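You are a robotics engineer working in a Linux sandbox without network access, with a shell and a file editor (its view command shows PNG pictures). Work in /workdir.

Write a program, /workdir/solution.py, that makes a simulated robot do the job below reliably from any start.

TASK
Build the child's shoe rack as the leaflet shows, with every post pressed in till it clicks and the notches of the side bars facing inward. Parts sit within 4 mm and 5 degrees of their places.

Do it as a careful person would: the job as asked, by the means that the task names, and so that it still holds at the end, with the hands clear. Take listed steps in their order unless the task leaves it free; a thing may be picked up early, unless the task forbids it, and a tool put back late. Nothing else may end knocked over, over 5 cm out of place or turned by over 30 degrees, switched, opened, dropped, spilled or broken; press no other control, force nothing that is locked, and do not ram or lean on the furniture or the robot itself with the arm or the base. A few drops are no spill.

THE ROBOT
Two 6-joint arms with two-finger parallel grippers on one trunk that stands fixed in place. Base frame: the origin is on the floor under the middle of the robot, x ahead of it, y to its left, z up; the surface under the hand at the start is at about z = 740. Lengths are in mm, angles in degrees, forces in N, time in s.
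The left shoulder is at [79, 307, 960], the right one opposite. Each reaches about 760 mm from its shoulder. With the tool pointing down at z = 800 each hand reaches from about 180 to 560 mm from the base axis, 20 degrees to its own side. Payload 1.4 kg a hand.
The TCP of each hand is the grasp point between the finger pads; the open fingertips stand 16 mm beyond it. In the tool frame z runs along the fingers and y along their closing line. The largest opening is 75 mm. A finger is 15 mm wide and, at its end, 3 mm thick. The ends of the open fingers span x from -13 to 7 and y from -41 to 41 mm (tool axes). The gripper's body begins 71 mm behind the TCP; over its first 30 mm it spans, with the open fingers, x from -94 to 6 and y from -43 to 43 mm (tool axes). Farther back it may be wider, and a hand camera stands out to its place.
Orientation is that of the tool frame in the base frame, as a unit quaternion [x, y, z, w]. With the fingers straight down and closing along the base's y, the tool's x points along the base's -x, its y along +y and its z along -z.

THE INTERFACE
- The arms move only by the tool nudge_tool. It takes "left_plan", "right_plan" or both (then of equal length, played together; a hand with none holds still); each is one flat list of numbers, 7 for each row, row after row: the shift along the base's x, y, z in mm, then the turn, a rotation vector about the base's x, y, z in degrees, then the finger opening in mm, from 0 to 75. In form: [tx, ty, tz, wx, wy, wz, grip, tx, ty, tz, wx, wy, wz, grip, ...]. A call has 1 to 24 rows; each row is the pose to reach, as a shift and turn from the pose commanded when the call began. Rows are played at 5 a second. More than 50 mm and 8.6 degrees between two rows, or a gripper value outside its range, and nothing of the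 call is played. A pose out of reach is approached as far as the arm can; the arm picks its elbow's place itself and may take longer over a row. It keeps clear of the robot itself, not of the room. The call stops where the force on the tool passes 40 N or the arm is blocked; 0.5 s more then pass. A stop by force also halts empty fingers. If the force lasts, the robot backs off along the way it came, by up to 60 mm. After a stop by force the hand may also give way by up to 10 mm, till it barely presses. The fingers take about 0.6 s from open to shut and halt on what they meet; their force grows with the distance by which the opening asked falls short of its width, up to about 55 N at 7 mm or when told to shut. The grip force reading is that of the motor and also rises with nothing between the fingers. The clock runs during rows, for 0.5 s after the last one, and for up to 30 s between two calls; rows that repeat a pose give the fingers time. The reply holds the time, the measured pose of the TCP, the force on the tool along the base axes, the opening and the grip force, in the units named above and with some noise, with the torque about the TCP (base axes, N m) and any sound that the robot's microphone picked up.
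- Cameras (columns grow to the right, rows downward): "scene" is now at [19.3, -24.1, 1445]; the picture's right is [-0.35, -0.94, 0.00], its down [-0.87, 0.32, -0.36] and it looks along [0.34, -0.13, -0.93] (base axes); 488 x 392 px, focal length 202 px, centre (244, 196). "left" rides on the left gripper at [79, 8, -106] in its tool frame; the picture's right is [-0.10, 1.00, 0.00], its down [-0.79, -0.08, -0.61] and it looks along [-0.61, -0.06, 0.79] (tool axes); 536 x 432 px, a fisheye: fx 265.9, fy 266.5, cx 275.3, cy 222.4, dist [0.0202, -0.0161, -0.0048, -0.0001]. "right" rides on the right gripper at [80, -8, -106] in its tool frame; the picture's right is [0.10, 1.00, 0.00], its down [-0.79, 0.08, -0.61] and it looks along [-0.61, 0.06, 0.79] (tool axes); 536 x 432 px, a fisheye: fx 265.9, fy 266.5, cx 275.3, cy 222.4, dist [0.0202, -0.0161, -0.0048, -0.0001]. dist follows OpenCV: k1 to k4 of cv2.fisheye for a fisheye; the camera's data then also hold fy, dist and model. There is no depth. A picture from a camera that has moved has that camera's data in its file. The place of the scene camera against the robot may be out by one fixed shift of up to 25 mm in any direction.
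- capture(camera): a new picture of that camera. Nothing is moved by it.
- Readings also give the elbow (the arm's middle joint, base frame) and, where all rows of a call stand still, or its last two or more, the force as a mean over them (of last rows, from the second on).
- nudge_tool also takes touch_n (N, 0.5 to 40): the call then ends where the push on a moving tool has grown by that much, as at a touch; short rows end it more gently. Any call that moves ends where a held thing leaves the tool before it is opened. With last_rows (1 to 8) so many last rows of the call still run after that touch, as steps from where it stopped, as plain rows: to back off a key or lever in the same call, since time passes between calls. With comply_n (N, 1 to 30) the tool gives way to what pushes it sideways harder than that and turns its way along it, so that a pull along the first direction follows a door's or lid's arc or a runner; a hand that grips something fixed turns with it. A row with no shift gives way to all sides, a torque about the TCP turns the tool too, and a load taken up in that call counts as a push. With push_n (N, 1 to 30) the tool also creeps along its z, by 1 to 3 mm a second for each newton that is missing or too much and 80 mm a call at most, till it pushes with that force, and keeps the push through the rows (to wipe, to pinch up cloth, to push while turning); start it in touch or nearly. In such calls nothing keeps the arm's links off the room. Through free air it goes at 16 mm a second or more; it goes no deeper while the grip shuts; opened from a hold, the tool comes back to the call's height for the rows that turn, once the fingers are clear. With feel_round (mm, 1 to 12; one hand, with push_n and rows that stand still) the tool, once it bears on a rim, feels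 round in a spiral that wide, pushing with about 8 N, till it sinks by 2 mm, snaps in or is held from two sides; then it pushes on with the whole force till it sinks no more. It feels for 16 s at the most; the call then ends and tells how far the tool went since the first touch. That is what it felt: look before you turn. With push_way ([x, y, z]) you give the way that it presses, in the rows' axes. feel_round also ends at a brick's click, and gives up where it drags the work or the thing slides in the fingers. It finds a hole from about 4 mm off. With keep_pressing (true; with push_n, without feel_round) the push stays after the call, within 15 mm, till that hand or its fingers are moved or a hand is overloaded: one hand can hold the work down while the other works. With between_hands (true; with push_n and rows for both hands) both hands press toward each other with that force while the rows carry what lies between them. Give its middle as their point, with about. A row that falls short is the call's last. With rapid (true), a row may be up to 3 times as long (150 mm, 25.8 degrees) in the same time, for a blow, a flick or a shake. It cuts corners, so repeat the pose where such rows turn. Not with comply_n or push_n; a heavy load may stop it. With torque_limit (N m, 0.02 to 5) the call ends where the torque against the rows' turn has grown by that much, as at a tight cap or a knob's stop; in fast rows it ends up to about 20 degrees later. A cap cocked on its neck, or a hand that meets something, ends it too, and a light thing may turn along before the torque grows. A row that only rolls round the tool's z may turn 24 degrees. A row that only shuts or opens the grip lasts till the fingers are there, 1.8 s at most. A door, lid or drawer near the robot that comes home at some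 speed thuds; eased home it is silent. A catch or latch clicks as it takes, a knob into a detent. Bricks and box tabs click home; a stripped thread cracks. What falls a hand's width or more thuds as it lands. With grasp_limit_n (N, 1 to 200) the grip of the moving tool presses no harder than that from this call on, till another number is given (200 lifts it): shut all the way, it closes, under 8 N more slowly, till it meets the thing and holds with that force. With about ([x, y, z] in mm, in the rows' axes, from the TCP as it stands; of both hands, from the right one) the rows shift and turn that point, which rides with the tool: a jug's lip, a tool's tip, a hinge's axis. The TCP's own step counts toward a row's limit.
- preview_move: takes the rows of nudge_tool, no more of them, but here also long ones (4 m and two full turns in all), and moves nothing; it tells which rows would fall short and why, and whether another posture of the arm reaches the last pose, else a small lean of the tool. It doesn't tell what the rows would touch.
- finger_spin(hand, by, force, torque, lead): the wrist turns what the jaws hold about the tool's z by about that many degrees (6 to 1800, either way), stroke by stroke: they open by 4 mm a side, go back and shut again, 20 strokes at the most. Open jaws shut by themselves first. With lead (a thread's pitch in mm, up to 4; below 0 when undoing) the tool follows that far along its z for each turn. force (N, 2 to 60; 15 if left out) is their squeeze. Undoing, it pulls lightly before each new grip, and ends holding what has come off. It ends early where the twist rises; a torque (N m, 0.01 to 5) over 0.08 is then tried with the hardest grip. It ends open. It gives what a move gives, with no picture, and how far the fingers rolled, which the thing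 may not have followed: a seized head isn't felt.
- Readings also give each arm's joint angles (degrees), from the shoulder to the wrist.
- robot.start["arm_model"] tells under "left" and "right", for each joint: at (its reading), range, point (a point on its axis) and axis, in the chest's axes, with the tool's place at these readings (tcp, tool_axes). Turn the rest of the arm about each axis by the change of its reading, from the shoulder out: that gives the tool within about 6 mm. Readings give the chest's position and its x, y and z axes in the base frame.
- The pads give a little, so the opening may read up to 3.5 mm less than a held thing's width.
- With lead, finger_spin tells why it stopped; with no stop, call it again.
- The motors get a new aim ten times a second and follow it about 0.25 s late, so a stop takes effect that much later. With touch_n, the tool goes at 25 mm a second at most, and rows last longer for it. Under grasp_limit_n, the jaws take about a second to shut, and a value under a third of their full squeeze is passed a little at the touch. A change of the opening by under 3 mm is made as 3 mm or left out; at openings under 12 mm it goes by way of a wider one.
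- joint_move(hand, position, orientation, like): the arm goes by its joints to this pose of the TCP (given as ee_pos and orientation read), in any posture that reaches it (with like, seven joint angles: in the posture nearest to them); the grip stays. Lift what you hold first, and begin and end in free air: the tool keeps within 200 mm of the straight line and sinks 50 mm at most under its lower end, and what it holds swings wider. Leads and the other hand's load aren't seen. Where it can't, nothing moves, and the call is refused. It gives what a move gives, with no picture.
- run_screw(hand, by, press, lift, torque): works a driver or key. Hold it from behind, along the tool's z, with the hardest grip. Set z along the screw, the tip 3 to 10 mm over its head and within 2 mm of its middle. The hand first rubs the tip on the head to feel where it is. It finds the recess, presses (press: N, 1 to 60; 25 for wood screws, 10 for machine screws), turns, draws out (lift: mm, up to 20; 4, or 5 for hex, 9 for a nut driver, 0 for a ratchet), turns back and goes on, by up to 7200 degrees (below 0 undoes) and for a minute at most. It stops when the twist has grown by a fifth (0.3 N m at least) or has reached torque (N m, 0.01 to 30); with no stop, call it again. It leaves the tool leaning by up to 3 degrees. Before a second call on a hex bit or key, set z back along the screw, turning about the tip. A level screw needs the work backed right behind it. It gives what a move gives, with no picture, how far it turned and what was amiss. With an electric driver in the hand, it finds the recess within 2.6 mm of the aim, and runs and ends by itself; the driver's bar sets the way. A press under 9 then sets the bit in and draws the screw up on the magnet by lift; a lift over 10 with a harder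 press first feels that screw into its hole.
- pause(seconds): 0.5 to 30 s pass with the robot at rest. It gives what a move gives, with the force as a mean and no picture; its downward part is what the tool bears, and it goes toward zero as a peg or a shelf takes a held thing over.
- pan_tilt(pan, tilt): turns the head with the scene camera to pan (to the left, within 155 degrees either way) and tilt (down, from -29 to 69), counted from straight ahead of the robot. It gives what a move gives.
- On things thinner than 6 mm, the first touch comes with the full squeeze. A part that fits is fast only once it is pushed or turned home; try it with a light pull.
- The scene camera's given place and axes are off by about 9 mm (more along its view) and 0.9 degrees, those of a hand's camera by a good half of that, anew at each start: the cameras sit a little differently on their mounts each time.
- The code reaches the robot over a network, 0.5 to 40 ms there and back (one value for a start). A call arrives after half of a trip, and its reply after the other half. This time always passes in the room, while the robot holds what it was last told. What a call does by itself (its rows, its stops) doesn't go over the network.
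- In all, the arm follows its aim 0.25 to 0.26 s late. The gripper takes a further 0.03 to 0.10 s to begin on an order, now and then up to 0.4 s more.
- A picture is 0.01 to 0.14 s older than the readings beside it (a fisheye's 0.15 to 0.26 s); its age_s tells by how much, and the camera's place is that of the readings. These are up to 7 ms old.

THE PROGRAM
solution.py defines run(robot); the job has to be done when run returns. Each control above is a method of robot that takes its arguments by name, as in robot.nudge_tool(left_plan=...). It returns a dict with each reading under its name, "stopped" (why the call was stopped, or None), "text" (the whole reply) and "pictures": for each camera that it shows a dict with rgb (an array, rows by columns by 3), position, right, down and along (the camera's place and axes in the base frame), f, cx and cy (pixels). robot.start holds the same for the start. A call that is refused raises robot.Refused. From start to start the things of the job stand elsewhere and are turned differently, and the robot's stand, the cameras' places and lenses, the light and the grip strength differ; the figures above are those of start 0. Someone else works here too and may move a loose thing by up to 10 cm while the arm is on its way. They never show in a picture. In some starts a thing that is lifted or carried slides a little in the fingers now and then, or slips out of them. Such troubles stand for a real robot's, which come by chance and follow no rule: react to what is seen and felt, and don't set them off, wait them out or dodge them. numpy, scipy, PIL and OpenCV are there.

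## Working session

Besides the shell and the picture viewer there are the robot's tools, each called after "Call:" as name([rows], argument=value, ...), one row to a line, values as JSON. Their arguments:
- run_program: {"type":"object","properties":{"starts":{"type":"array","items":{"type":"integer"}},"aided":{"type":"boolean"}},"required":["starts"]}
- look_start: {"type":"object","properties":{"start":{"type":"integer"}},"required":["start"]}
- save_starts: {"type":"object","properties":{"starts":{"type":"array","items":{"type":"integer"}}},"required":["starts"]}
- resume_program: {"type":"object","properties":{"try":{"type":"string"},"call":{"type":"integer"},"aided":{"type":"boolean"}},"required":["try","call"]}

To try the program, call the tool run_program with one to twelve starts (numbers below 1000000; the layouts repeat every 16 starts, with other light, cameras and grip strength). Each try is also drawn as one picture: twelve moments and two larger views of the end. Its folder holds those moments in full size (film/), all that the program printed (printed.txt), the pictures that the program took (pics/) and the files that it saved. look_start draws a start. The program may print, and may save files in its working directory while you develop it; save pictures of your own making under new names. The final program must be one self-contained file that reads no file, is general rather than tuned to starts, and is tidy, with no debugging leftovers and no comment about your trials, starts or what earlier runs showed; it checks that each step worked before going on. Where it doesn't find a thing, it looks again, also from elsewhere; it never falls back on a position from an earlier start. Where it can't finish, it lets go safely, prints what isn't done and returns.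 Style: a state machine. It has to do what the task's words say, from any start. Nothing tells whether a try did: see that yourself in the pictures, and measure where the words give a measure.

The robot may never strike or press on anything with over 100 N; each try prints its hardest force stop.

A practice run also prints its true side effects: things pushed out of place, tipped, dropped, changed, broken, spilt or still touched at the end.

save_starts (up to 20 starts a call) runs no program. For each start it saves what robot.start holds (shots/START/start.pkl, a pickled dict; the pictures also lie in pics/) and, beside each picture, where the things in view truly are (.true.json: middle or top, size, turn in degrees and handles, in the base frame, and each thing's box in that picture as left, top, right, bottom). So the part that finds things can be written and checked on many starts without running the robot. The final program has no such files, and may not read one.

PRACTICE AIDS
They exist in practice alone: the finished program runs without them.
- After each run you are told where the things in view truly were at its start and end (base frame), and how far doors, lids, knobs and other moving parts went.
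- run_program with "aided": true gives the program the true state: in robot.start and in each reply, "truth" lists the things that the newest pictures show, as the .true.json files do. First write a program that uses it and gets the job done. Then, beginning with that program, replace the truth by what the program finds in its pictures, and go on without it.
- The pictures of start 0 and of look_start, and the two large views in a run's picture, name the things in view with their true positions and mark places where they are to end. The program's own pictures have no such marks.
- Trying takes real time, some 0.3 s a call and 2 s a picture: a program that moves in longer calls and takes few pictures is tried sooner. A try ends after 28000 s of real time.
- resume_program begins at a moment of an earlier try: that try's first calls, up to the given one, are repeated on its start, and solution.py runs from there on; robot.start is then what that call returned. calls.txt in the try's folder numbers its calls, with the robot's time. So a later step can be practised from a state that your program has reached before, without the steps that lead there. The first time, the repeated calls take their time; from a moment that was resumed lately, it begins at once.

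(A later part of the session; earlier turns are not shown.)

```bash
cd /workdir && cat src/f_arm.py
```

```text
# ---------------------------------------------------------------- driving an arm

class Arm:
    """One soft arm. Each joint stops short of its aim by a band of friction, and each call blurs the aim a little.

    A small Kalman filter keeps track of the aim's error (a twist), the bands' widths and their middles.
    """

    STIFFNESS = np.array([80, 80, 80, 10, 10, 10]) * 1000.0
    FRICTION = np.array([0.3, 0.45, 1.05, 1.3, 1.0, 0.75]) * DEG
    PLAY_TAKEN = np.array([0.15, 0.6, 0.5, 0.6, 0.5, 0.4]) * DEG
    LEAST_RUN = np.array([0.4, 0.8, 0.8, 1, 1, 1]) * DEG
    RUN_UP = 18.0

    def __init__(self, robot, hand, belief, arms):
        self.robot, self.hand, self.belief, self.arms = robot, hand, belief, arms
        self.kin = belief.kin[hand]
        self.friction, self.middle = self.FRICTION.copy(), np.zeros(6)
        self.P = np.diag(np.r_[np.zeros(6), 0.25 * self.FRICTION, 0.12 * self.FRICTION] ** 2)
        self.sides, self.opening, self.clicks, self.creeping = np.ones(6), WIDE, 0, False
        self.read(robot.start)
        self.restart()
        belief.moved(hand, self.q, np.zeros(6), self.width)

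    def read(self, reply):
        """Takes the joint angles, sharpened by the finer reading of the tool's pose."""
        q = np.array(reply[self.hand + "_joint angles"])[JOINTS] * DEG
        T = pose(Rotation.from_quat(reply[self.hand + "_orientation"]).as_matrix(), reply[self.hand + "_ee_pos"])
        weights = np.array([10, 10, 10, 1000, 1000, 1000.0])
        A = self.kin.jacobian(q, T[:3, 3]) * weights[:, None]
        miss = weights * between(self.kin.forward(q), T)
        self.q = q + np.linalg.solve(A.T @ A + np.eye(6) / (0.03 * DEG) ** 2, A.T @ miss)
        self.width = reply[self.hand + "_grip_width"]

    def take_clicks(self):
        clicks, self.clicks = self.clicks, 0
        return clicks

    def restart(self):
        """After a stop, and at the start, the arm aims at about where it is."""
        self.aim = self.q.copy()
        self.P[:6, :6] += spread(6, 1.5)

    # From the wanted readings to the aims.

    def band(self, q):
        return self.friction + np.eye(6)[1] * 0.085 * DEG * abs(self.kin.weight_torque(q)[1])

    def bend(self, q, point, force):
        """How far the joints give when the tool exerts a force at a point."""
        return force @ self.kin.jacobian(q, point)[:3] / self.STIFFNESS

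    def rest(self, q):
        """The aim that keeps the joints at q in the middle of their bands."""
        load = self.belief.held(self.hand)
        if not load:
            return q + self.middle
        return q + self.middle + self.bend(q, (self.kin.forward(q) @ load.pose)[:3, 3], load.kind.weight * UP)

    def aim_for(self, q, sides):
        return self.rest(q) + sides * self.band(q)

    def reading_for(self, q, sides):
        """The readings at which the joints truly stand at q."""
        if not np.isfinite(q).all():
            raise Trouble("a pose is out of reach")
        return q - self.belief.joint_error(self.hand, q, sides)

    def direction(self, start, end):
        """The side toward which each joint goes; one that hardly moves keeps its side."""
        return np.where(np.abs(end - start) > 0.12 * DEG, np.sign(end - start), self.sides)

    # Playing them.

    def play(self, aims, blur=None):
        """Moves through the aims. With blur, how exactly a joint ends at its band's edge, the filter learns from it."""
        began, aims = self.q, np.clip(aims, *(self.kin.limits + [0.5 * DEG, -0.5 * DEG]).T)
        rows = [row for start, end in zip([self.aim, *aims], aims) for row in self.steps(start, end)]
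        for i in range(0, len(rows), 24):
            self.send(rows[i:i + 24])
        if blur:
            self.learn(began, rows, blur)
        self.belief.moved(self.hand, self.q, self.lean(), self.width)

    def steps(self, start, end):
        """The fewest even steps from one aim to another that a row may take."""
        for count in itertools.count(int(np.abs(end - start).max() / DEG / 7) + 1):
            rows = np.linspace(start, end, count + 1)
            T = self.kin.forward(rows)
            turns = norm(logm(T[1:, :3, :3] @ np.swapaxes(T[:-1, :3, :3], 1, 2)))
            if norm(np.diff(T[:, :3, 3], axis=0)).max() < 40 and turns.max() < 7.5 * DEG:
                return rows[1:]

    def lean(self):
        return np.clip((self.aim - self.rest(self.q)) / self.PLAY_TAKEN, -1, 1)

    def send(self, rows):
        here = self.kin.forward(self.aim)
        plan = [np.r_[between(here, T) / [1, 1, 1, DEG, DEG, DEG], self.opening] for T in self.kin.forward(np.array(rows))]
        plan = {self.hand + "_plan": np.ravel(plan).tolist()}
        try:
            if np.abs(np.array(rows) - self.aim).max() > 15 * DEG and "short" in self.robot.preview_move(**plan)["text"]:
                raise NoWay("the robot would not follow the way")
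            reply = self.robot.nudge_tool(**plan)
        except self.robot.Refused as refusal:
            raise Trouble(f"a move was refused: {refusal}") from refusal
        short = re.search(r"out of reach[^\n]*?row (\d+)", reply["text"])
        self.aim, self.creeping = rows[int(short[1]) - 1 if short else -1], True
        self.P[:6, :6] += spread(10, 2.5) if short else spread(0.35, 0.08)
        self.heed(reply)
        if short:
            raise Trouble("a move fell short")

    def wait(self):
        """An arm goes on creeping for a moment after a move, and a picture is older than its readings."""
        if any(arm.creeping for arm in self.arms.values()):
            self.heed(self.robot.pause(seconds=0.5))
        for arm in self.arms.values():
            arm.creeping = False

    def heed(self, reply):
        self.clicks += sum(len(re.findall("snap|click", line)) for line in reply["text"].splitlines() if "heard" in line)
        for arm in self.arms.values():
            arm.read(reply)
            if reply["stopped"]:
                arm.restart()
            self.belief.moved(arm.hand, arm.q, self.belief.lean[arm.hand], arm.width)
        if reply["stopped"]:
            raise Trouble(reply["stopped"])

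    def learn(self, q, rows, blur):
        """Compares how far the joints lag behind their aim with what was expected."""
        band, offset, run = self.band(self.q), self.rest(self.q) - self.q, np.zeros(6)
        for aim in rows:
            step = np.clip(q, aim - offset - band, aim - offset + band) - q
            q, run = q + step, np.where(step * run < 0, 0, run) + step
        lag = self.aim - offset - self.q
        driven = (np.abs(run) > 0.25 * DEG) & ((self.aim - offset - q) * np.sign(run) > 0.9 * band)
        sides = np.where(driven, np.sign(run), np.sign(lag) * (np.abs(lag) > band))
        surprise = np.where(sides != 0, lag - sides * band, 0)
        T = self.kin.forward(self.q)
        J = self.kin.jacobian(self.q, T[:3, 3])
        J = np.linalg.inv(np.vstack([J[:3], T[:3, :3].T @ J[3:]]))
        if np.abs(surprise).max() > 1.5 * DEG:
            self.P[:6, :6] += spread(15, 4)
        H = np.hstack([-J, np.diag(sides), np.eye(6)])
        noise = J @ spread(0.45, 0.05) @ J.T + np.diag(np.where(sides != 0, blur * self.FRICTION, 10 * DEG) ** 2)
        gain = self.P @ H.T @ np.linalg.inv(H @ self.P @ H.T + noise)
        step = gain @ surprise
        self.P -= gain @ H @ self.P
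        self.P[6:, 6:] += np.diag(np.tile(0.015 * self.FRICTION, 2) ** 2)
        self.aim = self.aim + J @ step[:6]
        self.friction, self.middle = self.friction + step[6:12], self.middle + step[12:]

    # Kinds of move.

    def leg(self, start, goal):
        """Aims for a quick move from one true posture to another."""
        self.sides = self.direction(start, goal)
        first, last = (self.aim_for(self.reading_for(q, self.sides), self.sides) for q in (start, goal))
        return [first + 0.1 * (last - first), last, last]

    def legs(self, postures):
        postures = [self.belief.angles(self.hand), *postures]
        return [aim for start, goal in zip(postures, postures[1:]) for aim in self.leg(start, goal)]

    def travel(self, postures):
        aims = self.legs(postures)
        self.play(aims + aims[-1:], 0.3)

    def settle(self, T, way, vias=()):
        """Comes to rest exactly at T: each joint makes its last run from a known side, as for going on along the way."""
        goal, before = self.kin.inverse(np.array([T, shifted(T, -self.RUN_UP * way)]))
        sides = self.direction(before, goal)
        lead = sides * np.maximum(np.abs(np.nan_to_num(goal - before)), self.LEAST_RUN)
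        end = self.reading_for(goal, sides)
        aims = self.legs([*vias, goal - lead])[:-2]
        aims += [self.aim_for(end - lead, self.sides)] * 2
        self.sides = sides
        self.play(aims + [self.aim_for(end - k * lead, sides) for k in (2 / 3, 1 / 3, 0, 0, 0)], 0.08)

    def glide(self, T, way, length, step=8.0, blur=None):
        """Goes in a straight line along the way, for the given length, to T."""
        left = np.linspace(length, 0, int(length / step) + 2)
        postures = self.kin.inverse(np.array([shifted(T, -d * way) for d in left]))
        sides = self.sides = self.direction(postures[0], postures[-1])
        aims = []
        for q in postures[1:]:
            q = self.reading_for(q, sides)
            aims.append(np.where((q - self.q) * sides > 0.03 * DEG, self.aim_for(q, sides), self.aim_for(self.q, 0.6 * sides)))
        self.play(aims + aims[-1:], blur)

    def withdraw(self, way, length):
        """Backs off in a straight line, as far as the arm reaches; once more if it has stayed well short."""
        start, lengths = self.belief.tool(self.hand), np.linspace(0, length, 7)
        reached = self.kin.margin(self.kin.inverse(np.array([shifted(start, d * way) for d in lengths])), 9) > 0
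        length = lengths[np.cumprod(reached).sum() - 1] * reached[0]
        for _ in range(2):
            left = length - between(start, self.belief.tool(self.hand))[:3] @ way
            if left > 10:
                self.glide(shifted(start, length * way), way, left, 12, 0.3)

    def shove(self, T):
        """Makes for T, and leans on whatever holds the hand back."""
        first, last, _ = self.legs([self.kin.inverse(T)])
        self.play([*np.linspace(first, last, 4), last])

    def press(self, q, point, force):
        """Pushes straight down at a point, from the readings q at which the push is nil."""
        bend, band = self.bend(q, point, -force * UP), self.band(q)
        aim = q + self.middle + bend + np.clip(2 * bend / band, -1, 1) * band
        self.play([self.aim + k * (aim - self.aim) for k in (0.25, 0.5, 0.75, 1, 1, 1)])

    def relax(self, q):
        aim = q + self.middle
        self.play([self.aim + k * (aim - self.aim) for k in (1 / 3, 2 / 3, 1, 1)])

    def grip(self, opening):
        self.opening = opening
        self.play([self.aim] * 2)
        if self.width < opening - 6:
            self.play([self.aim] * 4)
```

```bash
cd /workdir && cat > dev/t128.py <<'E'
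import glob,re,sys,numpy as np,collections
C=collections.defaultdict(list)
for f in sorted(glob.glob('/workdir/runs/0[23]*/trace.txt')):
    if int(f.split('/')[3][:3])<24: continue
    L=open(f).read().split('\n'); state=None; last=None; done=False
    for i,l in enumerate(L):
        m=re.match(r'#\d+ (\w+): ([^(]*)',l)
        if m:
            state=m.group(1); name=m.group(2).strip(); done=False; last={}; kind=None
            continue
        m=re.search(r'\| shelf \[([^\]]*)\]; ([a-z ]*) \[',l)
        if m: kind=m.group(2)
        m=re.search(r'#(\d+) t=\d+ (\w+) (\d+) rows .* w ([\d.]+)',l)
        if m and state in('pick','hand_over','press'):
            w=float(m.group(4)); h=m.group(2)
            if h in last and w<last[h]-5 and m.group(3)=='2' and not done:
                done=True; C[(state,kind)].append((w,f.split('/')[3],m.group(1)))
            last[h]=w
for k,v in C.items():
    c=collections.Counter(round(x[0]*2)/2 for x in v); print(k,sorted(c.items()))
    if k[1] and 'bar' in k[1]: print('   ',[x for x in v if x[0]>18.6 or x[0]<16][:25])
E
python dev/t128.py; sed -n '/^class Kind/,/^KIT/p' src/b_shapes.py | head -120
```

```text
('pick', 'middle bar') [(17.0, 2), (17.5, 222), (18.0, 2), (20.5, 2), (21.0, 2), (25.0, 1), (25.5, 1), (39.0, 2)]
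    [(25.2, '025_start2', '204'), (39.1, '025_start2', '275'), (39.1, '025_start9', '223'), (25.5, '028_start19', '276'), (21.1, '028_start20', '174'), (20.4, '028_start39', '40'), (20.4, '029_start55', '40'), (21.1, '031_start116', '242')]
('pick', 'post') [(0.0, 2), (4.0, 1), (5.0, 1), (5.5, 1), (7.0, 1), (11.0, 1), (14.5, 311), (15.0, 247)]
('pick', 'rail') [(0.0, 6), (10.5, 62), (11.0, 336)]
('pick', 'top bar') [(17.5, 236), (18.0, 6), (18.5, 2), (19.0, 3), (19.5, 1), (29.0, 2)]
    [(19.1, '025_start3', '503'), (28.9, '025_start3', '540'), (19.2, '026_start11', '500'), (18.7, '026_start3', '544'), (28.9, '026_start3', '579'), (19.0, '028_start19', '568'), (19.3, '029_start27', '510')]
('hand_over', 'post') [(14.0, 1), (14.5, 59), (15.0, 15), (22.0, 1)]
('hand_over', 'middle bar') [(17.5, 2), (20.5, 1), (25.5, 1), (37.5, 1)]
    [(37.7, '025_start2', '290'), (25.3, '025_start9', '241'), (20.7, '028_start19', '293')]
('press', 'post') [(14.5, 2), (15.0, 1)]
class Kind:
    """A kind of thing: its shape and colour, its long axis, and the ways in which it can lie on the table.

    Its footprint is made of rectangles (x, y, half length, half breadth); its solid is a plainer shape to keep clear of.
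    """

    def __init__(self, name, shape, colour, axis, rests, width=0.0, weight=0.0, footprint=None, solid=None):
        self.name, self.shape, self.colour, self.rests = name, shape, colour, rests
        self.width, self.weight = width, weight
        self.axis = np.eye(3)["xyz".index(axis)]
        self.round = isinstance(shape, Rod)
        size = shape.high - shape.low
        self.length, self.breadth = size @ self.axis, np.median(size)
        self.ends = shape.ball[:3] + np.outer([-0.5, 0.5], self.axis * (self.length - self.breadth))
        self.balls = np.array([np.r_[p, self.breadth / 2] for p in np.linspace(*self.ends, int(self.length / 16))])
        self.solid = solid or shape
        self.footprint = np.array(footprint or [(0, 0, self.length / 2, self.breadth / 2)])


def bar_shape(capped):
    """A side bar along y; its notches open upward and toward +x."""
    cuts = [-61] + [y + d for y in (-NOTCH_PITCH, 0, NOTCH_PITCH) for d in (-7.25, 7.25)] + [61]
    boxes = [(-9.2, 9.2, -61, 61, 8.4, 19), (-9.2, -6, -61, 61, 19, 33.7)]
    boxes += [(-6, 9.2, y0, y1, 19, 33.7) for y0, y1 in zip(cuts[::2], cuts[1::2])]
    ends = (-SOCKET_Y, SOCKET_Y)
    if capped:
        return Shape(boxes, [(0, y, 0, 31.5, 12.5) for y in ends], [(0, y, 30, 12.9, 8.4) for y in ends], step=3)
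    return Shape(boxes, [(0, y, 0, 40, 12.5) for y in ends], holes=[(0, y, 40, 11) for y in ends], step=3)


def shelf_shape():
    boxes = [(x - 9, x + 9, -62.5, 62.5, 4.5, 19.5) for x in (-SOCKET_X, SOCKET_X)]
    boxes += [(-150, 150, y - 11.5, y + 11.5, 11.5, 17.5) for y in np.arange(-1.5, 2) * 32.1]
    return Shape(boxes, [(x, y, 7, 26, 13) for x, y in SOCKETS], holes=[(x, y, 26, 11) for x, y in SOCKETS], step=7)


def holder_shape():
    boxes = [(x - 10, x + 10, -118, 118, 0, 12) for x in (-110, 110)] + [(-100, 100, -12, 12, 0, 7.4)]
    boxes += [(x - 10, x + 10, y - 2.9, y + 2.9, 12, 17.8) for x in (-110, 110) for y in np.r_[GROOVES - 9.6, GROOVES + 9.6]]
    return Shape(boxes, step=7)


def bar_rests(height):
    lying = [at(0, 0, 12.5) @ turn("z", -90) @ turn("y", roll) @ at(0, 0, -height / 2) for roll in (90, -90)]
    return [turn("z", -90)] + lying


SHELF = Kind("shelf", shelf_shape(), "teal", "x", [np.eye(4)])
BLOCK = Kind("post block", Shape([(-46.3, 46.3, -100, 100, 0, 30)], step=6), "wood", "y", [turn("z", -90)])
HOLDER = Kind("rail holder", holder_shape(), "wood", "x", [np.eye(4)],
              footprint=[(-110, 0, 10, 118), (110, 0, 10, 118), (0, 0, 100, 12)],
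              solid=Shape([(-120, -100, -118, 118, 0, 18), (100, 120, -118, 118, 0, 18), (-100, 100, -12, 12, 0, 7.4)]))
POST = Kind("post", Rod(8, 118), "black", "z", [at(0, 0, 8) @ turn("y", 90)], 16, 0.25)
RAIL = Kind("rail", Rod(6, 320), "silver", "z", [at(0, 0, 6) @ turn("y", 90)], 12, 0.6)
MIDDLE_BAR = Kind("middle bar", bar_shape(False), "teal", "y", bar_rests(40), 18.4, 0.4)
TOP_BAR = Kind("top bar", bar_shape(True), "orange", "y", bar_rests(38), 18.4, 0.4)
BARS = (MIDDLE_BAR, TOP_BAR)
KIT = [SHELF, BLOCK, HOLDER] + [POST] * 8 + [MIDDLE_BAR] * 2 + [TOP_BAR] * 2 + [RAIL] * 6
```

```bash
cd /workdir && for f in runs/031_*; do echo "== $f"; grep -v "^calls" $f/printed.txt | cut -c1-120 | uniq -c | head -12; done; grep -n "top bar" runs/031_start102/trace.txt | grep "^[0-9]*:#" | cut -c1-170 | head -40
```

```text
== runs/031_start101
      1 right top bar, pick: the top bar has been moved
      1 The rack is built.
== runs/031_start102
      1 right top bar, pick: the top bar has been moved
      3 right top bar, set_down: the left arm finds no free way
      9 upper middle rail, lay: the rail doesn't go in
      1 upper middle rail, secure: a move fell short
      1 upper middle rail: laid several times, but it is not sure that it lies in its notches
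      1 The rack is built.
== runs/031_start104
      1 lower near right post, fit: the post and its seat are not seen well enough
      1 upper far left post, set_down: the left arm finds no free way
      1 upper far right post: stopped in row 9 (left hand): the arm was blocked; the commanded pose is now the measured one
      1 right top bar, fit: the top bar doesn't go in
      1 The rack is built.
== runs/031_start108
      1 upper far right post: stopped in row 6 (left hand): the arm was blocked; the commanded pose is now the measured one
      1 left top bar, fit: the top bar doesn't go in
      1 The rack is built.
== runs/031_start113
      1 lower near right post, fit: the post and its seat are not seen well enough
      1 The rack is built.
== runs/031_start114
      3 lower near right post, fit: the post and its seat are not seen well enough
      1 upper far right post: stopped in row 8 (left hand): the arm was blocked; the commanded pose is now the measured one
      1 The rack is built.
== runs/031_start115
      1 The rack is built.
== runs/031_start116
      1 right middle bar, fit: the middle bar or the shelf has moved
      1 The rack is built.
== runs/031_start117
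      1 The rack is built.
== runs/031_start118
      1 lower far left post, fit: the post and its seat are not seen well enough
      1 The rack is built.
== runs/031_start120
      1 lower far right post: stopped in row 6 (left hand): the arm was blocked; the commanded pose is now the measured one
      1 The rack is built.
== runs/031_start134
      1 upper far left post, fit: the post and its seat are not seen well enough
      1 The rack is built.
519:#460 pick: left top bar ('left', 1.6, array([402.3, 318.9, 762. ]), array([ 0.5,  0.2, -0.9]))
526:#469 carry: left top bar 
527:#469 fit: left top bar ('left', 0.2, array([498.3, 204. , 991.1]), array([ 0.5, -0. , -0.9]))
544:#484 secure: left top bar 
550:#489 choose: left top bar 
551:#489 check_bar: left top bar 
554:#491 choose: left top bar 
555:#491 pick: right top bar ('left', 14.9, array([354.5, 441. , 761.5]), array([ 0.4, -0.1, -0.9]))
561:#499 recover: right top bar 
562:#499 choose: right top bar 
563:#499 pick: right top bar ('left', 8.4, array([402.2, 422.3, 765. ]), array([-0.,  0., -1.]))
569:#506 carry: right top bar 
570:#506 set_down: right top bar ('left', 8.1, array([334.9,  94.6, 763.8]), array([-0.,  0., -1.]))
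573:#508 recover: right top bar 
574:#508 choose: right top bar 
575:#508 carry: right top bar 
576:#508 set_down: right top bar ('left', 9.7, array([355.8, 135.9, 763.8]), array([ 0.,  0., -1.]))
578:#508 recover: right top bar 
579:#508 choose: right top bar 
580:#508 carry: right top bar 
581:#508 set_down: right top bar ('left', 11.0, array([355. ,  62.5, 763.8]), array([ 0.,  0., -1.]))
583:#508 recover: right top bar 
584:#508 choose: right top bar 
585:#508 carry: right top bar 
586:#508 set_down: right top bar ('left', 11.9, array([329. , 206.6, 763.8]), array([ 0.,  0., -1.]))
592:#515 choose: right top bar 
593:#515 pick: right top bar ('right', 6.6, array([329. , 195.6, 760.7]), array([ 0. ,  0.7, -0.7]))
602:#527 carry: right top bar 
603:#527 fit: right top bar ('right', 2.8, array([ 482.5, -105.5,  988.8]), array([ 0.7, -0. , -0.7]))
620:#542 secure: right top bar 
626:#546 choose: right top bar 
627:#546 check_bar: right top bar 
630:#548 choose: right top bar 
```

```bash
cd /workdir && cat src/e_room.py
```

```text
# ---------------------------------------------------------------- keeping clear

class Room:
    """What the arms must keep clear of, and ways round it."""

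    FAR, ENOUGH = 45.0, 18.0

    def __init__(self, belief):
        self.belief = belief
        self.window, self.leaflet_end = 560.0, 0.0
        self.low = self.high = None
        self.filled, self.gone = (), ()
        self.random = np.random.default_rng(1)

    @contextlib.contextmanager
    def foreseen(self, filled, gone):
        """For a while, some seats count as filled and the loose things of some kinds as gone."""
        self.filled, self.gone = filled, gone
        try:
            yield
        finally:
            self.filled, self.gone = (), ()

    def obstacles(self, ignore):
        things = [t for t in self.belief.known() if not (t in ignore or t.hand or t.kind in self.gone and not t.built)]
        return [(t.kind, t.pose) for t in things] + [(s.kind, self.belief.shelf.pose @ s.pose) for s in self.filled]

    def take_stock(self):
        """Only the part of the table on which the kit lies is taken to be free of other things."""
        points = np.vstack([apply(t.pose, t.kind.shape.points)[:, :2] for t in self.belief.known() if not t.hand]
                           + ([] if self.low is None else [[self.low, self.high]]))
        self.low, self.high = points.min(0), points.max(0)

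    @staticmethod
    def trunk(P):
        """Distance from the robot's mast and from the plate that bears its arms."""
        beyond = np.stack([P[..., 0] - 160, P[..., 2] - 860], -1)
        return np.minimum(norm(np.maximum(beyond, 0)) + np.minimum(beyond.max(-1), 0), norm(P[..., :2]) - 70)

    def walls(self, P):
        """Distance from the table, the window, the leaflet and the robot's trunk."""
        x, y, height = P[..., 0], P[..., 1], P[..., 2] - TABLE
        leaflet = np.maximum(self.window - LEAFLET_LEAN * (1 - height / LEAFLET_HEIGHT) - x, y - self.leaflet_end)
        return np.min([height, self.window - x, leaflet, self.trunk(P)], 0)

    def unknown(self, P):
        """Distance from where other things may stand about."""
        y, height = P[..., 1], P[..., 2] - TABLE
        if self.low is None:
            return height - 135
        beyond = np.maximum(y - self.high[1], self.low[1] - y)
        return np.minimum(np.maximum(28 - beyond, height - 70), np.maximum(150 - beyond, height - 215))

    def distance(self, balls, ignore=()):
        """Distance of each ball from the room and from the things that no hand holds, up to FAR."""
        flat = balls.reshape(-1, 4)
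        centres, radii = flat[:, :3], flat[:, 3]
        unknown = self.unknown(centres) - radii
        gaps = np.minimum(self.walls(centres), np.maximum(unknown, 3 + 0.06 * unknown) + radii)
        low = np.flatnonzero(centres[:, 2] - radii < TABLE + 270 + self.FAR)
        lows, highs = (centres[low] + k * (radii[low, None] + self.FAR) for k in (-1, 1))
        for kind, T in self.obstacles(ignore):
            corners = apply(T, kind.shape.corners)
            near = low[np.all((highs > corners.min(0)) & (lows < corners.max(0)), 1)]
            if len(near):
                gaps[near] = np.minimum(gaps[near], kind.solid.distance(apply(inv(T), centres[near])))
        return np.minimum(gaps - radii, self.FAR).reshape(balls.shape[:-1])

    def body(self, hand, q, opening, load=None):
        """The balls of an arm and of its load, each grown by the room that it is to be given."""
        kin = self.belief.kin[hand]
        balls, room = arm_balls(kin, q, opening)
        balls[..., 3] += room
        if load:
            balls = np.concatenate([moved_balls(kin.forward(q) @ load.pose, load.kind.balls), balls], -2)
        return balls

    def own_gap(self, hand, q, balls):
        """How far a hand is from its shoulder, and from being stopped at the trunk.

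        The robot guards its trunk by its own readings, and as if the hand were wide open.
        """
        guard, room = (part[:-7] for part in hand_balls(WIDE))
        centres = apply(self.belief.kin[hand].forward(q - self.belief.errors[hand][:6]), guard[:, :3])
        spare = np.min(self.trunk(centres + 10 * UP) - guard[:, 3] - 6 - 2 * room, -1)
        return np.minimum(ball_gaps(balls[..., :-LINK_BALLS, :], balls[..., -3:, :]) + 20, 2 * spare)

    def leeway(self, hand, q, opening):
        """How far these postures are from those that the robot would not even aim at."""
        balls = self.body(hand, q, opening)
        head = balls[..., :-LINK_BALLS, :]
        gaps = np.minimum(self.own_gap(hand, q, balls), np.min(self.trunk(head[..., :3]) - head[..., 3], -1) + 12)
        return np.minimum(gaps, 4 * self.belief.kin[hand].margin(q))

    def clearance(self, hand, q, opening, load=None, ignore=(), alone=False):
        """The least distance of the arm from anything, for an array of postures."""
        balls = self.body(hand, q, opening, load)
        gaps = self.distance(balls[..., :-UPPER_ARM, :], ignore).min(-1)
        gaps = np.minimum(gaps, self.own_gap(hand, q, balls))
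        if not alone:
            belief, other = self.belief, OTHER[hand]
            load = belief.held(other)
            others = self.body(other, belief.angles(other), belief.opening[other], None if load in ignore else load)
            gaps = np.minimum(gaps, ball_gaps(balls, others))
        return gaps

    def stops(self, kin, ends, count):
        """Postures that a way between two ends may pass: above and about the ends, and high up between them."""
        random, T = self.random, kin.forward(ends)
        back = unit((kin.points[0] - T[:, :3, 3]) * [1, 1, 0])
        rise, pull = random.uniform([10, -0.2], [240, 0.7], (count, 2, 2)).T
        aside = random.normal(0, 1, (count, 2, 3)) * [1, 1, 0] * random.uniform(0, 90, (count, 2, 1))
        raised = kin.inverse(shifted(np.array([T] * count), rise.T[..., None] * (UP + pull.T[..., None] * back) + aside))
        turned_about = raised + random.normal(0, 1, raised.shape) * random.uniform(0, 25 * DEG, (count, 2, 1))
        hubs = ends[0] + random.uniform(-0.2, 1.2, (2 * count, 6)) * (ends[1] - ends[0])
        hubs += random.normal(0, 12 * DEG, hubs.shape)
        hubs[:count, 1:3] = random.uniform([-15, 55], [30, 110], (count, 2)) * DEG
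        lines = kin.inverse(np.array([shifted(T, d * (UP + k * back)) for d in range(40, 300, 40) for k in (0, 0.5)]))
        stops = np.vstack([lines.reshape(-1, 6), raised.reshape(-1, 6), turned_about.reshape(-1, 6), hubs])
        stops = stops[kin.margin(stops) > 4]
        _, y, z = kin.forward(stops)[:, :3, 3].T
        return stops[(np.abs(y) < 560) & (z < 1330)]

    def route(self, hand, goal, opening):
        """Postures that lead from where the arm is to the goal, clear of everything; None if there are none.

        The shortest way over a net of stops is tested leg by leg, and each leg that is not free is struck out.
        """
        kin, load = self.belief.kin[hand], self.belief.held(hand)
        ends = np.array([self.belief.angles(hand), goal])
        tight = self.clearance(hand, ends, opening, load)

        def apart(a, b):
            return norm((a[:, None] - b) * [1.5, 1.5, 1, 0.7, 0.7, 0.6]) / DEG + 1e-3

        def free(q, allowance):
            needed = np.minimum((tight + 0.7 * apart(q, ends)).min(1) - 3, self.ENOUGH - allowance)
            return self.clearance(hand, q, opening, load) > needed

        for count, longest, allowance in ((12, 500, 0), (50, 110, 0), (100, 80, 8), (150, 80, 14)):
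            stops = self.stops(kin, ends, count)
            stops = np.vstack([ends, stops[free(stops, allowance)]])
            lengths = apart(stops, stops)
            costs, tested = np.where(lengths < longest, lengths + 15, 0), set()
            while len(tested) < 100 + 6 * count:
                before, way = dijkstra(costs, indices=1, return_predecessors=True)[1], [0]
                while way[-1] > 1 or len(way) == 1:
                    way.append(before[way[-1]])
                if way[-1] != 1:
                    break
                for i, j in set(zip(way, way[1:])) - tested:
                    tested |= {(i, j), (j, i)}
                    if not free(np.linspace(stops[i], stops[j], int(lengths[i, j] / 1.8) + 2), allowance).all():
                        costs[i, j] = costs[j, i] = 0
                        break
                else:
                    return list(stops[way[1:-1]])
        return None
```

```bash
cd /workdir && cat > dev/t129.py <<'E'
import glob,re,sys,numpy as np
out=[]
for f in sorted(glob.glob('/workdir/runs/%s*/trace.txt'%sys.argv[1])):
    L=open(f).read().split('\n'); state=None
    P=lambda l: np.array([float(x) for x in re.search(r'rows \[([^\]]*)\]',l).group(1).split()])
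    for i,l in enumerate(L):
        m=re.match(r'#\d+ (\w+): ([^(]*)',l)
        if m: state=m.group(1); name=m.group(2)
        if state=='lay' and l.strip().startswith('height') and 'rows' in L[i+1] and 'rows' in L[i+3]:
            out.append((('upper' in name),'right' in L[i+1],*(P(L[i+1])-P(L[i-1]))[1:],*(P(L[i+3])-P(L[i+1]))[1:], (P(L[i-1])-P(L[i-2]))[1]))
o=np.array(out,float); np.set_printoptions(precision=2,suppress=True)
for u in (0,1):
  for r in (0,1):
    s=o[(o[:,0]==u)&(o[:,1]==r)]
    if len(s): print(u,r,len(s),s[:,2:].mean(0),s[:,2:].std(0))
E
python dev/t129.py 031; grep -n "^SOCKET_X\|^NOTCH\|SOCKET_X =" src/*.py | head
```

```text
0 1 36 [ 0.69  0.97 -0.27  0.75  1.94] [0.44 1.23 0.54 0.92 0.64]
1 1 36 [ 1.1   1.51 -0.13  1.27  1.31] [0.87 1.03 0.65 1.41 1.18]
src/b_shapes.py:125:SOCKET_X, SOCKET_Y, NOTCH_PITCH = 155.0, 72.0, 40.5
```

```bash
cd /workdir && cat > dev/x.py <<'E'
from ed import sub
sub('src/h_job.py',
'''        self.part, self.done = None, False
        self.tries = self.presses = self.relays = self.troubles = 0
''','''        self.part, self.done, self.doubtful = None, False, False
        self.tries = self.presses = self.relays = self.checks = self.troubles = 0
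''',
'''        self.part, self.done, self.presses = None, False, 0
''','''        self.part, self.done, self.doubtful, self.presses = None, False, False, 0
''',
'''        if arm.width < part.kind.width - 3.6:
            self.let_go(move, way)
            if not part.hand:
                self.write_off(part)
            raise Trouble(f"the fingers missed the {part.kind.name}")

    def lay_in_jaws(self, part):
        """The jaws have squared the part up, unless their opening shows that it sits askew."""
        across = np.abs(part.pose[1, :3])
        width = part.kind.width if part.kind.round or across[0] > across[2] else 25.3
        if self.arms[part.hand].width < width - 0.3:
''','''        if not -3.6 < self.spare_width(move.hand, part) < 4.5 + 2 * self.seat.troubles:
            self.let_go(move, way)
            if not part.hand:
                self.write_off(part)
            raise Trouble(f"the fingers have not closed on the {part.kind.name} as expected")

    def spare_width(self, hand, part):
        """How much wider the jaws stand than the part is believed to be between them."""
        across = np.abs(self.belief.tool(hand)[:3, 1] @ self.belief.where(part)[:3, :3])
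        return self.arms[hand].width - (part.kind.width if part.kind.round or across[0] > across[2] else BAR_HEIGHT)

    def lay_in_jaws(self, part):
        """The jaws have squared the part up, unless their opening shows that it sits askew."""
        if self.spare_width(part.hand, part) < -0.3:
''',
'''        if self.height() > 11:
            raise Trouble("the rail doesn't go in")
        touch = (inv(self.belief.shelf.pose) @ self.belief.where(self.move.part) - place)[0, 3]
        arm.shove(self.goal(place, [touch + 1.5, 0, 2]))
''','''        if self.height() > 11:
            self.mend_grasp()
            raise Trouble("the rail doesn't go in")
        touch = (inv(self.belief.shelf.pose) @ self.belief.where(self.move.part) - place)[0, 3]
        arm.shove(self.goal(place, [touch + 2.8, 0, 2]))
''',
'''    def is_seen_in(self):
''','''    def mend_grasp(self):
        """A rail that keeps stopping too high has slid toward the fingertips; if allowing for that is no help, it is put down."""
        hand, rail = self.move.hand, self.move.part
        if self.seat.tries % 5 == 0:
            self.arms[hand].withdraw(UP, HOVER)
            self.lay_aside(rail)
        elif self.seat.tries % 5 > 1:
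            steepness = max(0.3, -self.belief.tool(hand)[2, 2])
            rail.pose = shifted(rail.pose, min((self.height() - 10.5) / steepness, 12) * UP)

    def is_seen_in(self):
''',
'''            print(f"{seat.name}: pressed again and again, but it is not sure that it is home")
            seat.done = True
''','''            seat.done = seat.doubtful = True
''',
'''            seat.done = not (left or right) or seat.tries > 3
''','''            seat.checks += 1
            seat.done, seat.doubtful = not (left or right) or seat.checks > 3, left or right
''',
'''            elif left or right:
                print(f"{seat.name}: laid several times, but it is not sure that it lies in its notches")
''','',
'''        missing = [seat.name for step in self.steps for seat in step if not seat.done]
''','''        missing = [seat.name + " (in, but perhaps not home)" * bool(seat.part)
                   for step in self.steps for seat in step if seat.doubtful or not seat.done]
''')
E
(cd dev && python x.py); sed -n 120,130p src/b_shapes.py; grep -n "25\.3" src/*.py; grep -n "def shifted" -A6 src/a_geometry.py
```

```text
        return np.vstack(points), np.vstack(out)


# ---------------------------------------------------------------- the parts, as the leaflet's kit has them

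SOCKET_X, SOCKET_Y, NOTCH_PITCH = 155.0, 72.0, 40.5
SOCKETS = [(x, y) for x in (-SOCKET_X, SOCKET_X) for y in (-SOCKET_Y, SOCKET_Y)]
POST_MIDDLE, STOREY, BAR_FOOT, RAIL_MIDDLE = 67.0, 122.0, 108.0, 134.0
GROOVES = np.arange(-100, 101, 40)
BEVEL = 1.3
LEAFLET_LEAN, LEAFLET_HEIGHT = 65.0, 260.0
88:def shifted(T, d):
89-    T = T.copy()
90-    T[..., :3, 3] += d
91-    return T
92-
93-
94-def adjoint(T):
```

```bash
cd /workdir && cat > dev/x.py <<'E'
from ed import sub
sub('src/b_shapes.py','''BEVEL = 1.3
''','''BEVEL, BAR_HEIGHT = 1.3, 25.3
''')
E
(cd dev && python x.py); cat mk.sh dev/drop.py; cat dev/trace.py | head -120; cat build.py
```

```text
#!/bin/bash
# usage: mk.sh [snapshot to resume from]
cd /workdir
echo "RESUME = '$1'; STATES = 'survey choose review search pick carry hand_over set_down fit lay secure press check_bar check_rails recover finish'.split()" > dev/conf.py
python build.py solution.py dev/snap.py dev/conf.py dev/trace.py $2
# practice only: lets parts fall on purpose, to exercise the recovery
PLANS = {0: {'middle bar': 55, 'top bar': -55}, 5: {'post': 0, 'rail': None}}
_carry = Job.carry
def carry(s):
    me = next((n for n in PLANS if np.allclose(pickle.load(open(f'/workdir/shots/{n}/start.pkl', 'rb'))['left_ee_pos'], s.robot.start['left_ee_pos'], atol=.3)), None)
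    b = s.belief; part = next(b.held(h) for h in HANDS if b.held(h)); hand = part.hand
    if me is None or part.kind is not s.seat.kind or part.kind.name not in PLANS[me]: return _carry(s)
    roll = PLANS[me].pop(part.kind.name)
    if roll is not None:
        lo, hi = s.room.low + 60, s.room.high - 60; R = np.random.default_rng(1).uniform([*lo, 0], [*hi, 360], (1500, 3))
        rest = part.kind.rests[0] if roll else at(0, 0, 50) @ turn('y', 35)
        P = np.array([at(x, y, TABLE + 42 * bool(roll) + 20 * (not roll)) @ turn('z', a) @ turn('x', k * roll) @ rest @ at(0, 0, -20 * bool(roll)) for x, y, a in R for k in (1, -1)])
        free = s.room.distance(moved_balls(P, part.kind.balls) * [1, 1, 0, 1] + [0, 0, TABLE + 70, 0], [part]).min(1)
        near = np.array([min(norm(apply(t.pose, t.kind.shape.points)[:, :2] - p[:2, 3]).min() for t in b.known() if not t.hand) for p in P])
        T = P @ inv(part.pose); c = s.planner.rate(hand, T, 60, 'pick', part) + (45 - free) / 5 + np.maximum(70 - near, 0) / 5
        log('DROP', part.kind.name, c.min(), P[c.argmin()][:3, 3]); s.reach(hand, T[c.argmin()], way=-UP)
    s.arms[hand].grip(60); s.robot.pause(seconds=1); s.arms[hand].withdraw(-way_in('pick', b.tool(hand)), 55); s.write_off(part)
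    raise Trouble('dropped on purpose')
Job.carry = carry
np.set_printoptions(precision=1, suppress=True, linewidth=200)
NAMES = {'rail holder': HOLDER, 'bottom shelf': SHELF, 'rack post': POST, 'rack rail': RAIL, 'middle side bar': MIDDLE_BAR, 'top side bar': TOP_BAR}
LOG = open('trace.txt', 'w', buffering=1)
def log(*a): print(*a, file=LOG)
TIMES = collections.Counter()
class Proxy:
    def __init__(s, robot): s.robot, s.start, s.Refused, s.n, s.last, s.truth = robot, robot.start, robot.Refused, 0, None, None
    def __getattr__(s, name):
        def call(**kw):
            s.n += 1; t0 = time.time()
            r = getattr(s.robot, name)(**kw); TIMES[name] += time.time() - t0; TIMES[name + ' n'] += 1
            if r.get('truth'): s.truth = r['truth']
            if name == 'capture': s.last = r
            elif name == 'preview_move':
                if 'every row' not in r['text']: log('      PREVIEW', r['text'])
            else:
                ex = [l for l in r['text'].split('\n') if not l.startswith(('left_', 'right_', 'chest', 'head', 't:', 'truth')) and 'joints allow' not in l]
                h = next((h for h in HANDS if h + '_plan' in kw), None)
                if h: log('      #%d t=%.0f' % (s.n, r['t']), h, len(kw[h + '_plan']) // 7, 'rows', np.array(r[h + '_ee_pos']), 'F', np.array(r[h + '_contact_force']), 'w', r[h + '_grip_width'], ' | '.join(ex)[:400])
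            return r
        return call
def overlay(sight, view, fits, s=1.5):
    b = sight.belief; img = cv2.resize((255 * (view.rgb / 255) ** .8)[:, :, ::-1].astype(np.uint8), None, fx=s, fy=s, interpolation=cv2.INTER_CUBIC)
    for t in b.known():
        X = inv(b.camera(view.name)) @ b.where(t); P, o = sight.outline(view, t.kind, X, sight.surroundings(view.name, [t]))
        for u in (view.pixels(apply(X, P)) + .5) * s - .5: cv2.circle(img, tuple(np.round(u * 16).astype(int)), 10, (255, 0, 255), -1, cv2.LINE_AA, 4)
        if t.kind in BARS:
            u = (view.pixels(apply(X, [[0, 0, 34], [22, 0, 34]])) * s).astype(int); cv2.line(img, tuple(u[0]), tuple(u[1]), (0, 255, 255), 1)
        if fits.get(t) and len(P):
            u = (view.pixels(apply(X, P.mean(0))) * s).astype(int); cv2.putText(img, '%d' % (100 * fits[t].share), tuple(u), 0, .45, (0, 255, 0), 1)
    return img
def truth_errors(job):
    b, out = job.belief, []
    def mid(t): return apply(b.where(t), t.kind.shape.ball[:3] * (t.kind is not SHELF) + [0, 0, 13 * (t.kind is SHELF)])
    for t in [b.shelf] + ([job.move.part] if job.move else []) + ([b.things[2]] if job.seat.kind is RAIL else []):
        c = [np.array(x['centre']) for x in job.robot.truth or [] if NAMES.get(x['name']) is t.kind]
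        if t.pose is not None and c: d = min((mid(t) - x for x in c), key=norm); out.append(f'{t.kind.name} {d}')
    return '; '.join(out)
FITS = {}
_follow, _look, _press, _hover = Sight.follow, Job.look, Arm.press, Job.hover
def follow(s, view, t):
    FITS[t] = f = _follow(s, view, t); return f
def look(s, hand):
    n = s.robot.n + 1; FITS.clear(); dump_obj(s, f'snaps/look{n:03d}.pkl'); t0 = time.process_time()
    v = _look(s, hand); b = s.belief
    log(f'    look #{n} {hand} {time.process_time() - t0:.1f}s known {len(b.known())}', ' '.join(f'{t.kind.name[:2]}{b.things.index(t)}:{f.share * 100:.0f}/{f.count}' for t, f in FITS.items() if f), '|', truth_errors(s))
    p = s.move and s.move.part
    if p and p.hand and s.move.action == 'fit': log('       misfit', s.misfit(p, b.shelf.pose @ s.seat.pose).ravel(), 'unsure %.2f' % s.unsure(p))
    if s.robot.truth: pickle.dump(s.robot.truth, open(f'snaps/truth{n:03d}.pkl', 'wb'))
    if p and p.built and p is s.seat.part and p.kind in BARS: log('       seat misfit', s.misfit(p, b.shelf.pose @ s.seat.pose).ravel(), 'unsure z %.2f' % s.unsure(p, [2]))
    cv2.imwrite(f'over/{n:03d}.jpg', overlay(s.sight, v, FITS)); return v
def press(s, q, point, force): log('     press', force); _press(s, q, point, force)
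def hover(s, place, *a):
    _hover(s, place, *a); log('       hovered', s.misfit(s.move.part, s.belief.shelf.pose @ place).ravel())
_vote, _height = Sight.vote_on_rail, Job.height
def vote(s, view, rail, place):
    r = _vote(s, view, rail, place); log('       vote', apply(inv(s.belief.shelf.pose), place[:3, 3]), '%.2f %.2f' % tuple(r)); return r
def height(s):
    r = _height(s); log('       height %.1f' % r); return r
Sight.vote_on_rail, Job.height = vote, height
Sight.follow, Job.look, Arm.press, Job.hover = follow, look, press, hover
def wrap(name, f):
    def state(s):
        m = s.move
        if name not in ('recover',) or True: dump_obj(s, f'snaps/state{s.robot.n:03d}_{name}.pkl')
        log(f'#{s.robot.n} {name}: {s.seat.name}', (m.hand, round(float(m.cost), 1), m.tool[:3, 3], m.tool[:3, 2]) if m and name in ('pick', 'fit', 'lay', 'hand_over', 'set_down') else '')
        try: return f(s)
        except Trouble as t: log('  TROUBLE', t); raise
    setattr(Job, name, state)
for _n in STATES: wrap(_n, getattr(Job, _n))
def run(robot):
    os.makedirs('snaps', exist_ok=True); os.makedirs('over', exist_ok=True); robot = Proxy(robot); t0 = time.time()
    if RESUME:
        job = load_obj(RESUME, robot); name = os.path.basename(RESUME); robot.n = int(name[5:8])
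        st = pickle.load(open('/workdir/shots/0/start.pkl', 'rb')); job.planner.fields = Planner(job.belief, job.room, job.sight, st).fields
        job.run(name[9:-4])
    else: Job(robot).run()
    print('calls', robot.n, 'real', round(time.time() - t0), {k: round(v) for k, v in TIMES.items()})
"""Joins src/*.py into one file.  usage: build.py OUT [extra files appended]"""
import glob,sys
parts=[open(f).read().strip('\n') for f in sorted(glob.glob('/workdir/src/[a-z]_*.py'))+sys.argv[2:]]
open(sys.argv[1],'w').write('\n\n\n'.join(parts)+'\n')
```

```bash
cd /workdir && cat > dev/slide.py <<'E'
# practice only: spoils the belief about a held rail, to exercise the recovery
SPOIL = {'lower middle rail': 'z', 'upper middle rail': 'z', 'lower near rail': 'along'}
_pick = Job.pick
def pick(s):
    r = _pick(s); part = s.move.part
    if part.kind is RAIL and s.seat.name in SPOIL:
        how = SPOIL.pop(s.seat.name); odd = int(s.robot.start['left_ee_pos'][0] * 10) % 2
        if how == 'z': part.pose = shifted(part.pose, -13 * UP); log('SPOIL z')
        elif odd: part.pose = part.pose @ at(0, 0, 16); log('SPOIL along')
    return r
Job.pick = pick
E
./mk.sh && time python dev/fake.py 0 6 2>&1 | tail -5; ./mk.sh "" dev/slide.py; python -c "import ast;ast.parse(open('solution.py').read())"
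```

```text
The rack is built.
L6 45s calls 289 pics 99 rows 2501 worst (-2, 'pick', 'upper far rail', 'right') Mpl8 sl Ppl1 fl1 Ppl7 fl6 Ppl0 fl0 Ppl1 fl1 Mpl1 fl0 Mpr1 fr0 Rpr5 lr Rpr5 lr Rpr3 lr v11 v11 v11 v11 v11 v11 Tpl7 sl Ppl2 fl1 Ppl10 hl fr2 Ppl1 fl0 Ppl2 fl1 Tpl1 fl0 Tpr3 fr0 Rpr11 lr Rpr10 lr Rpr10 lr v11 v11 v11 v11 v11 v11
MB 485
real	0m45.675s
user	0m43.718s
sys	0m1.896s
```

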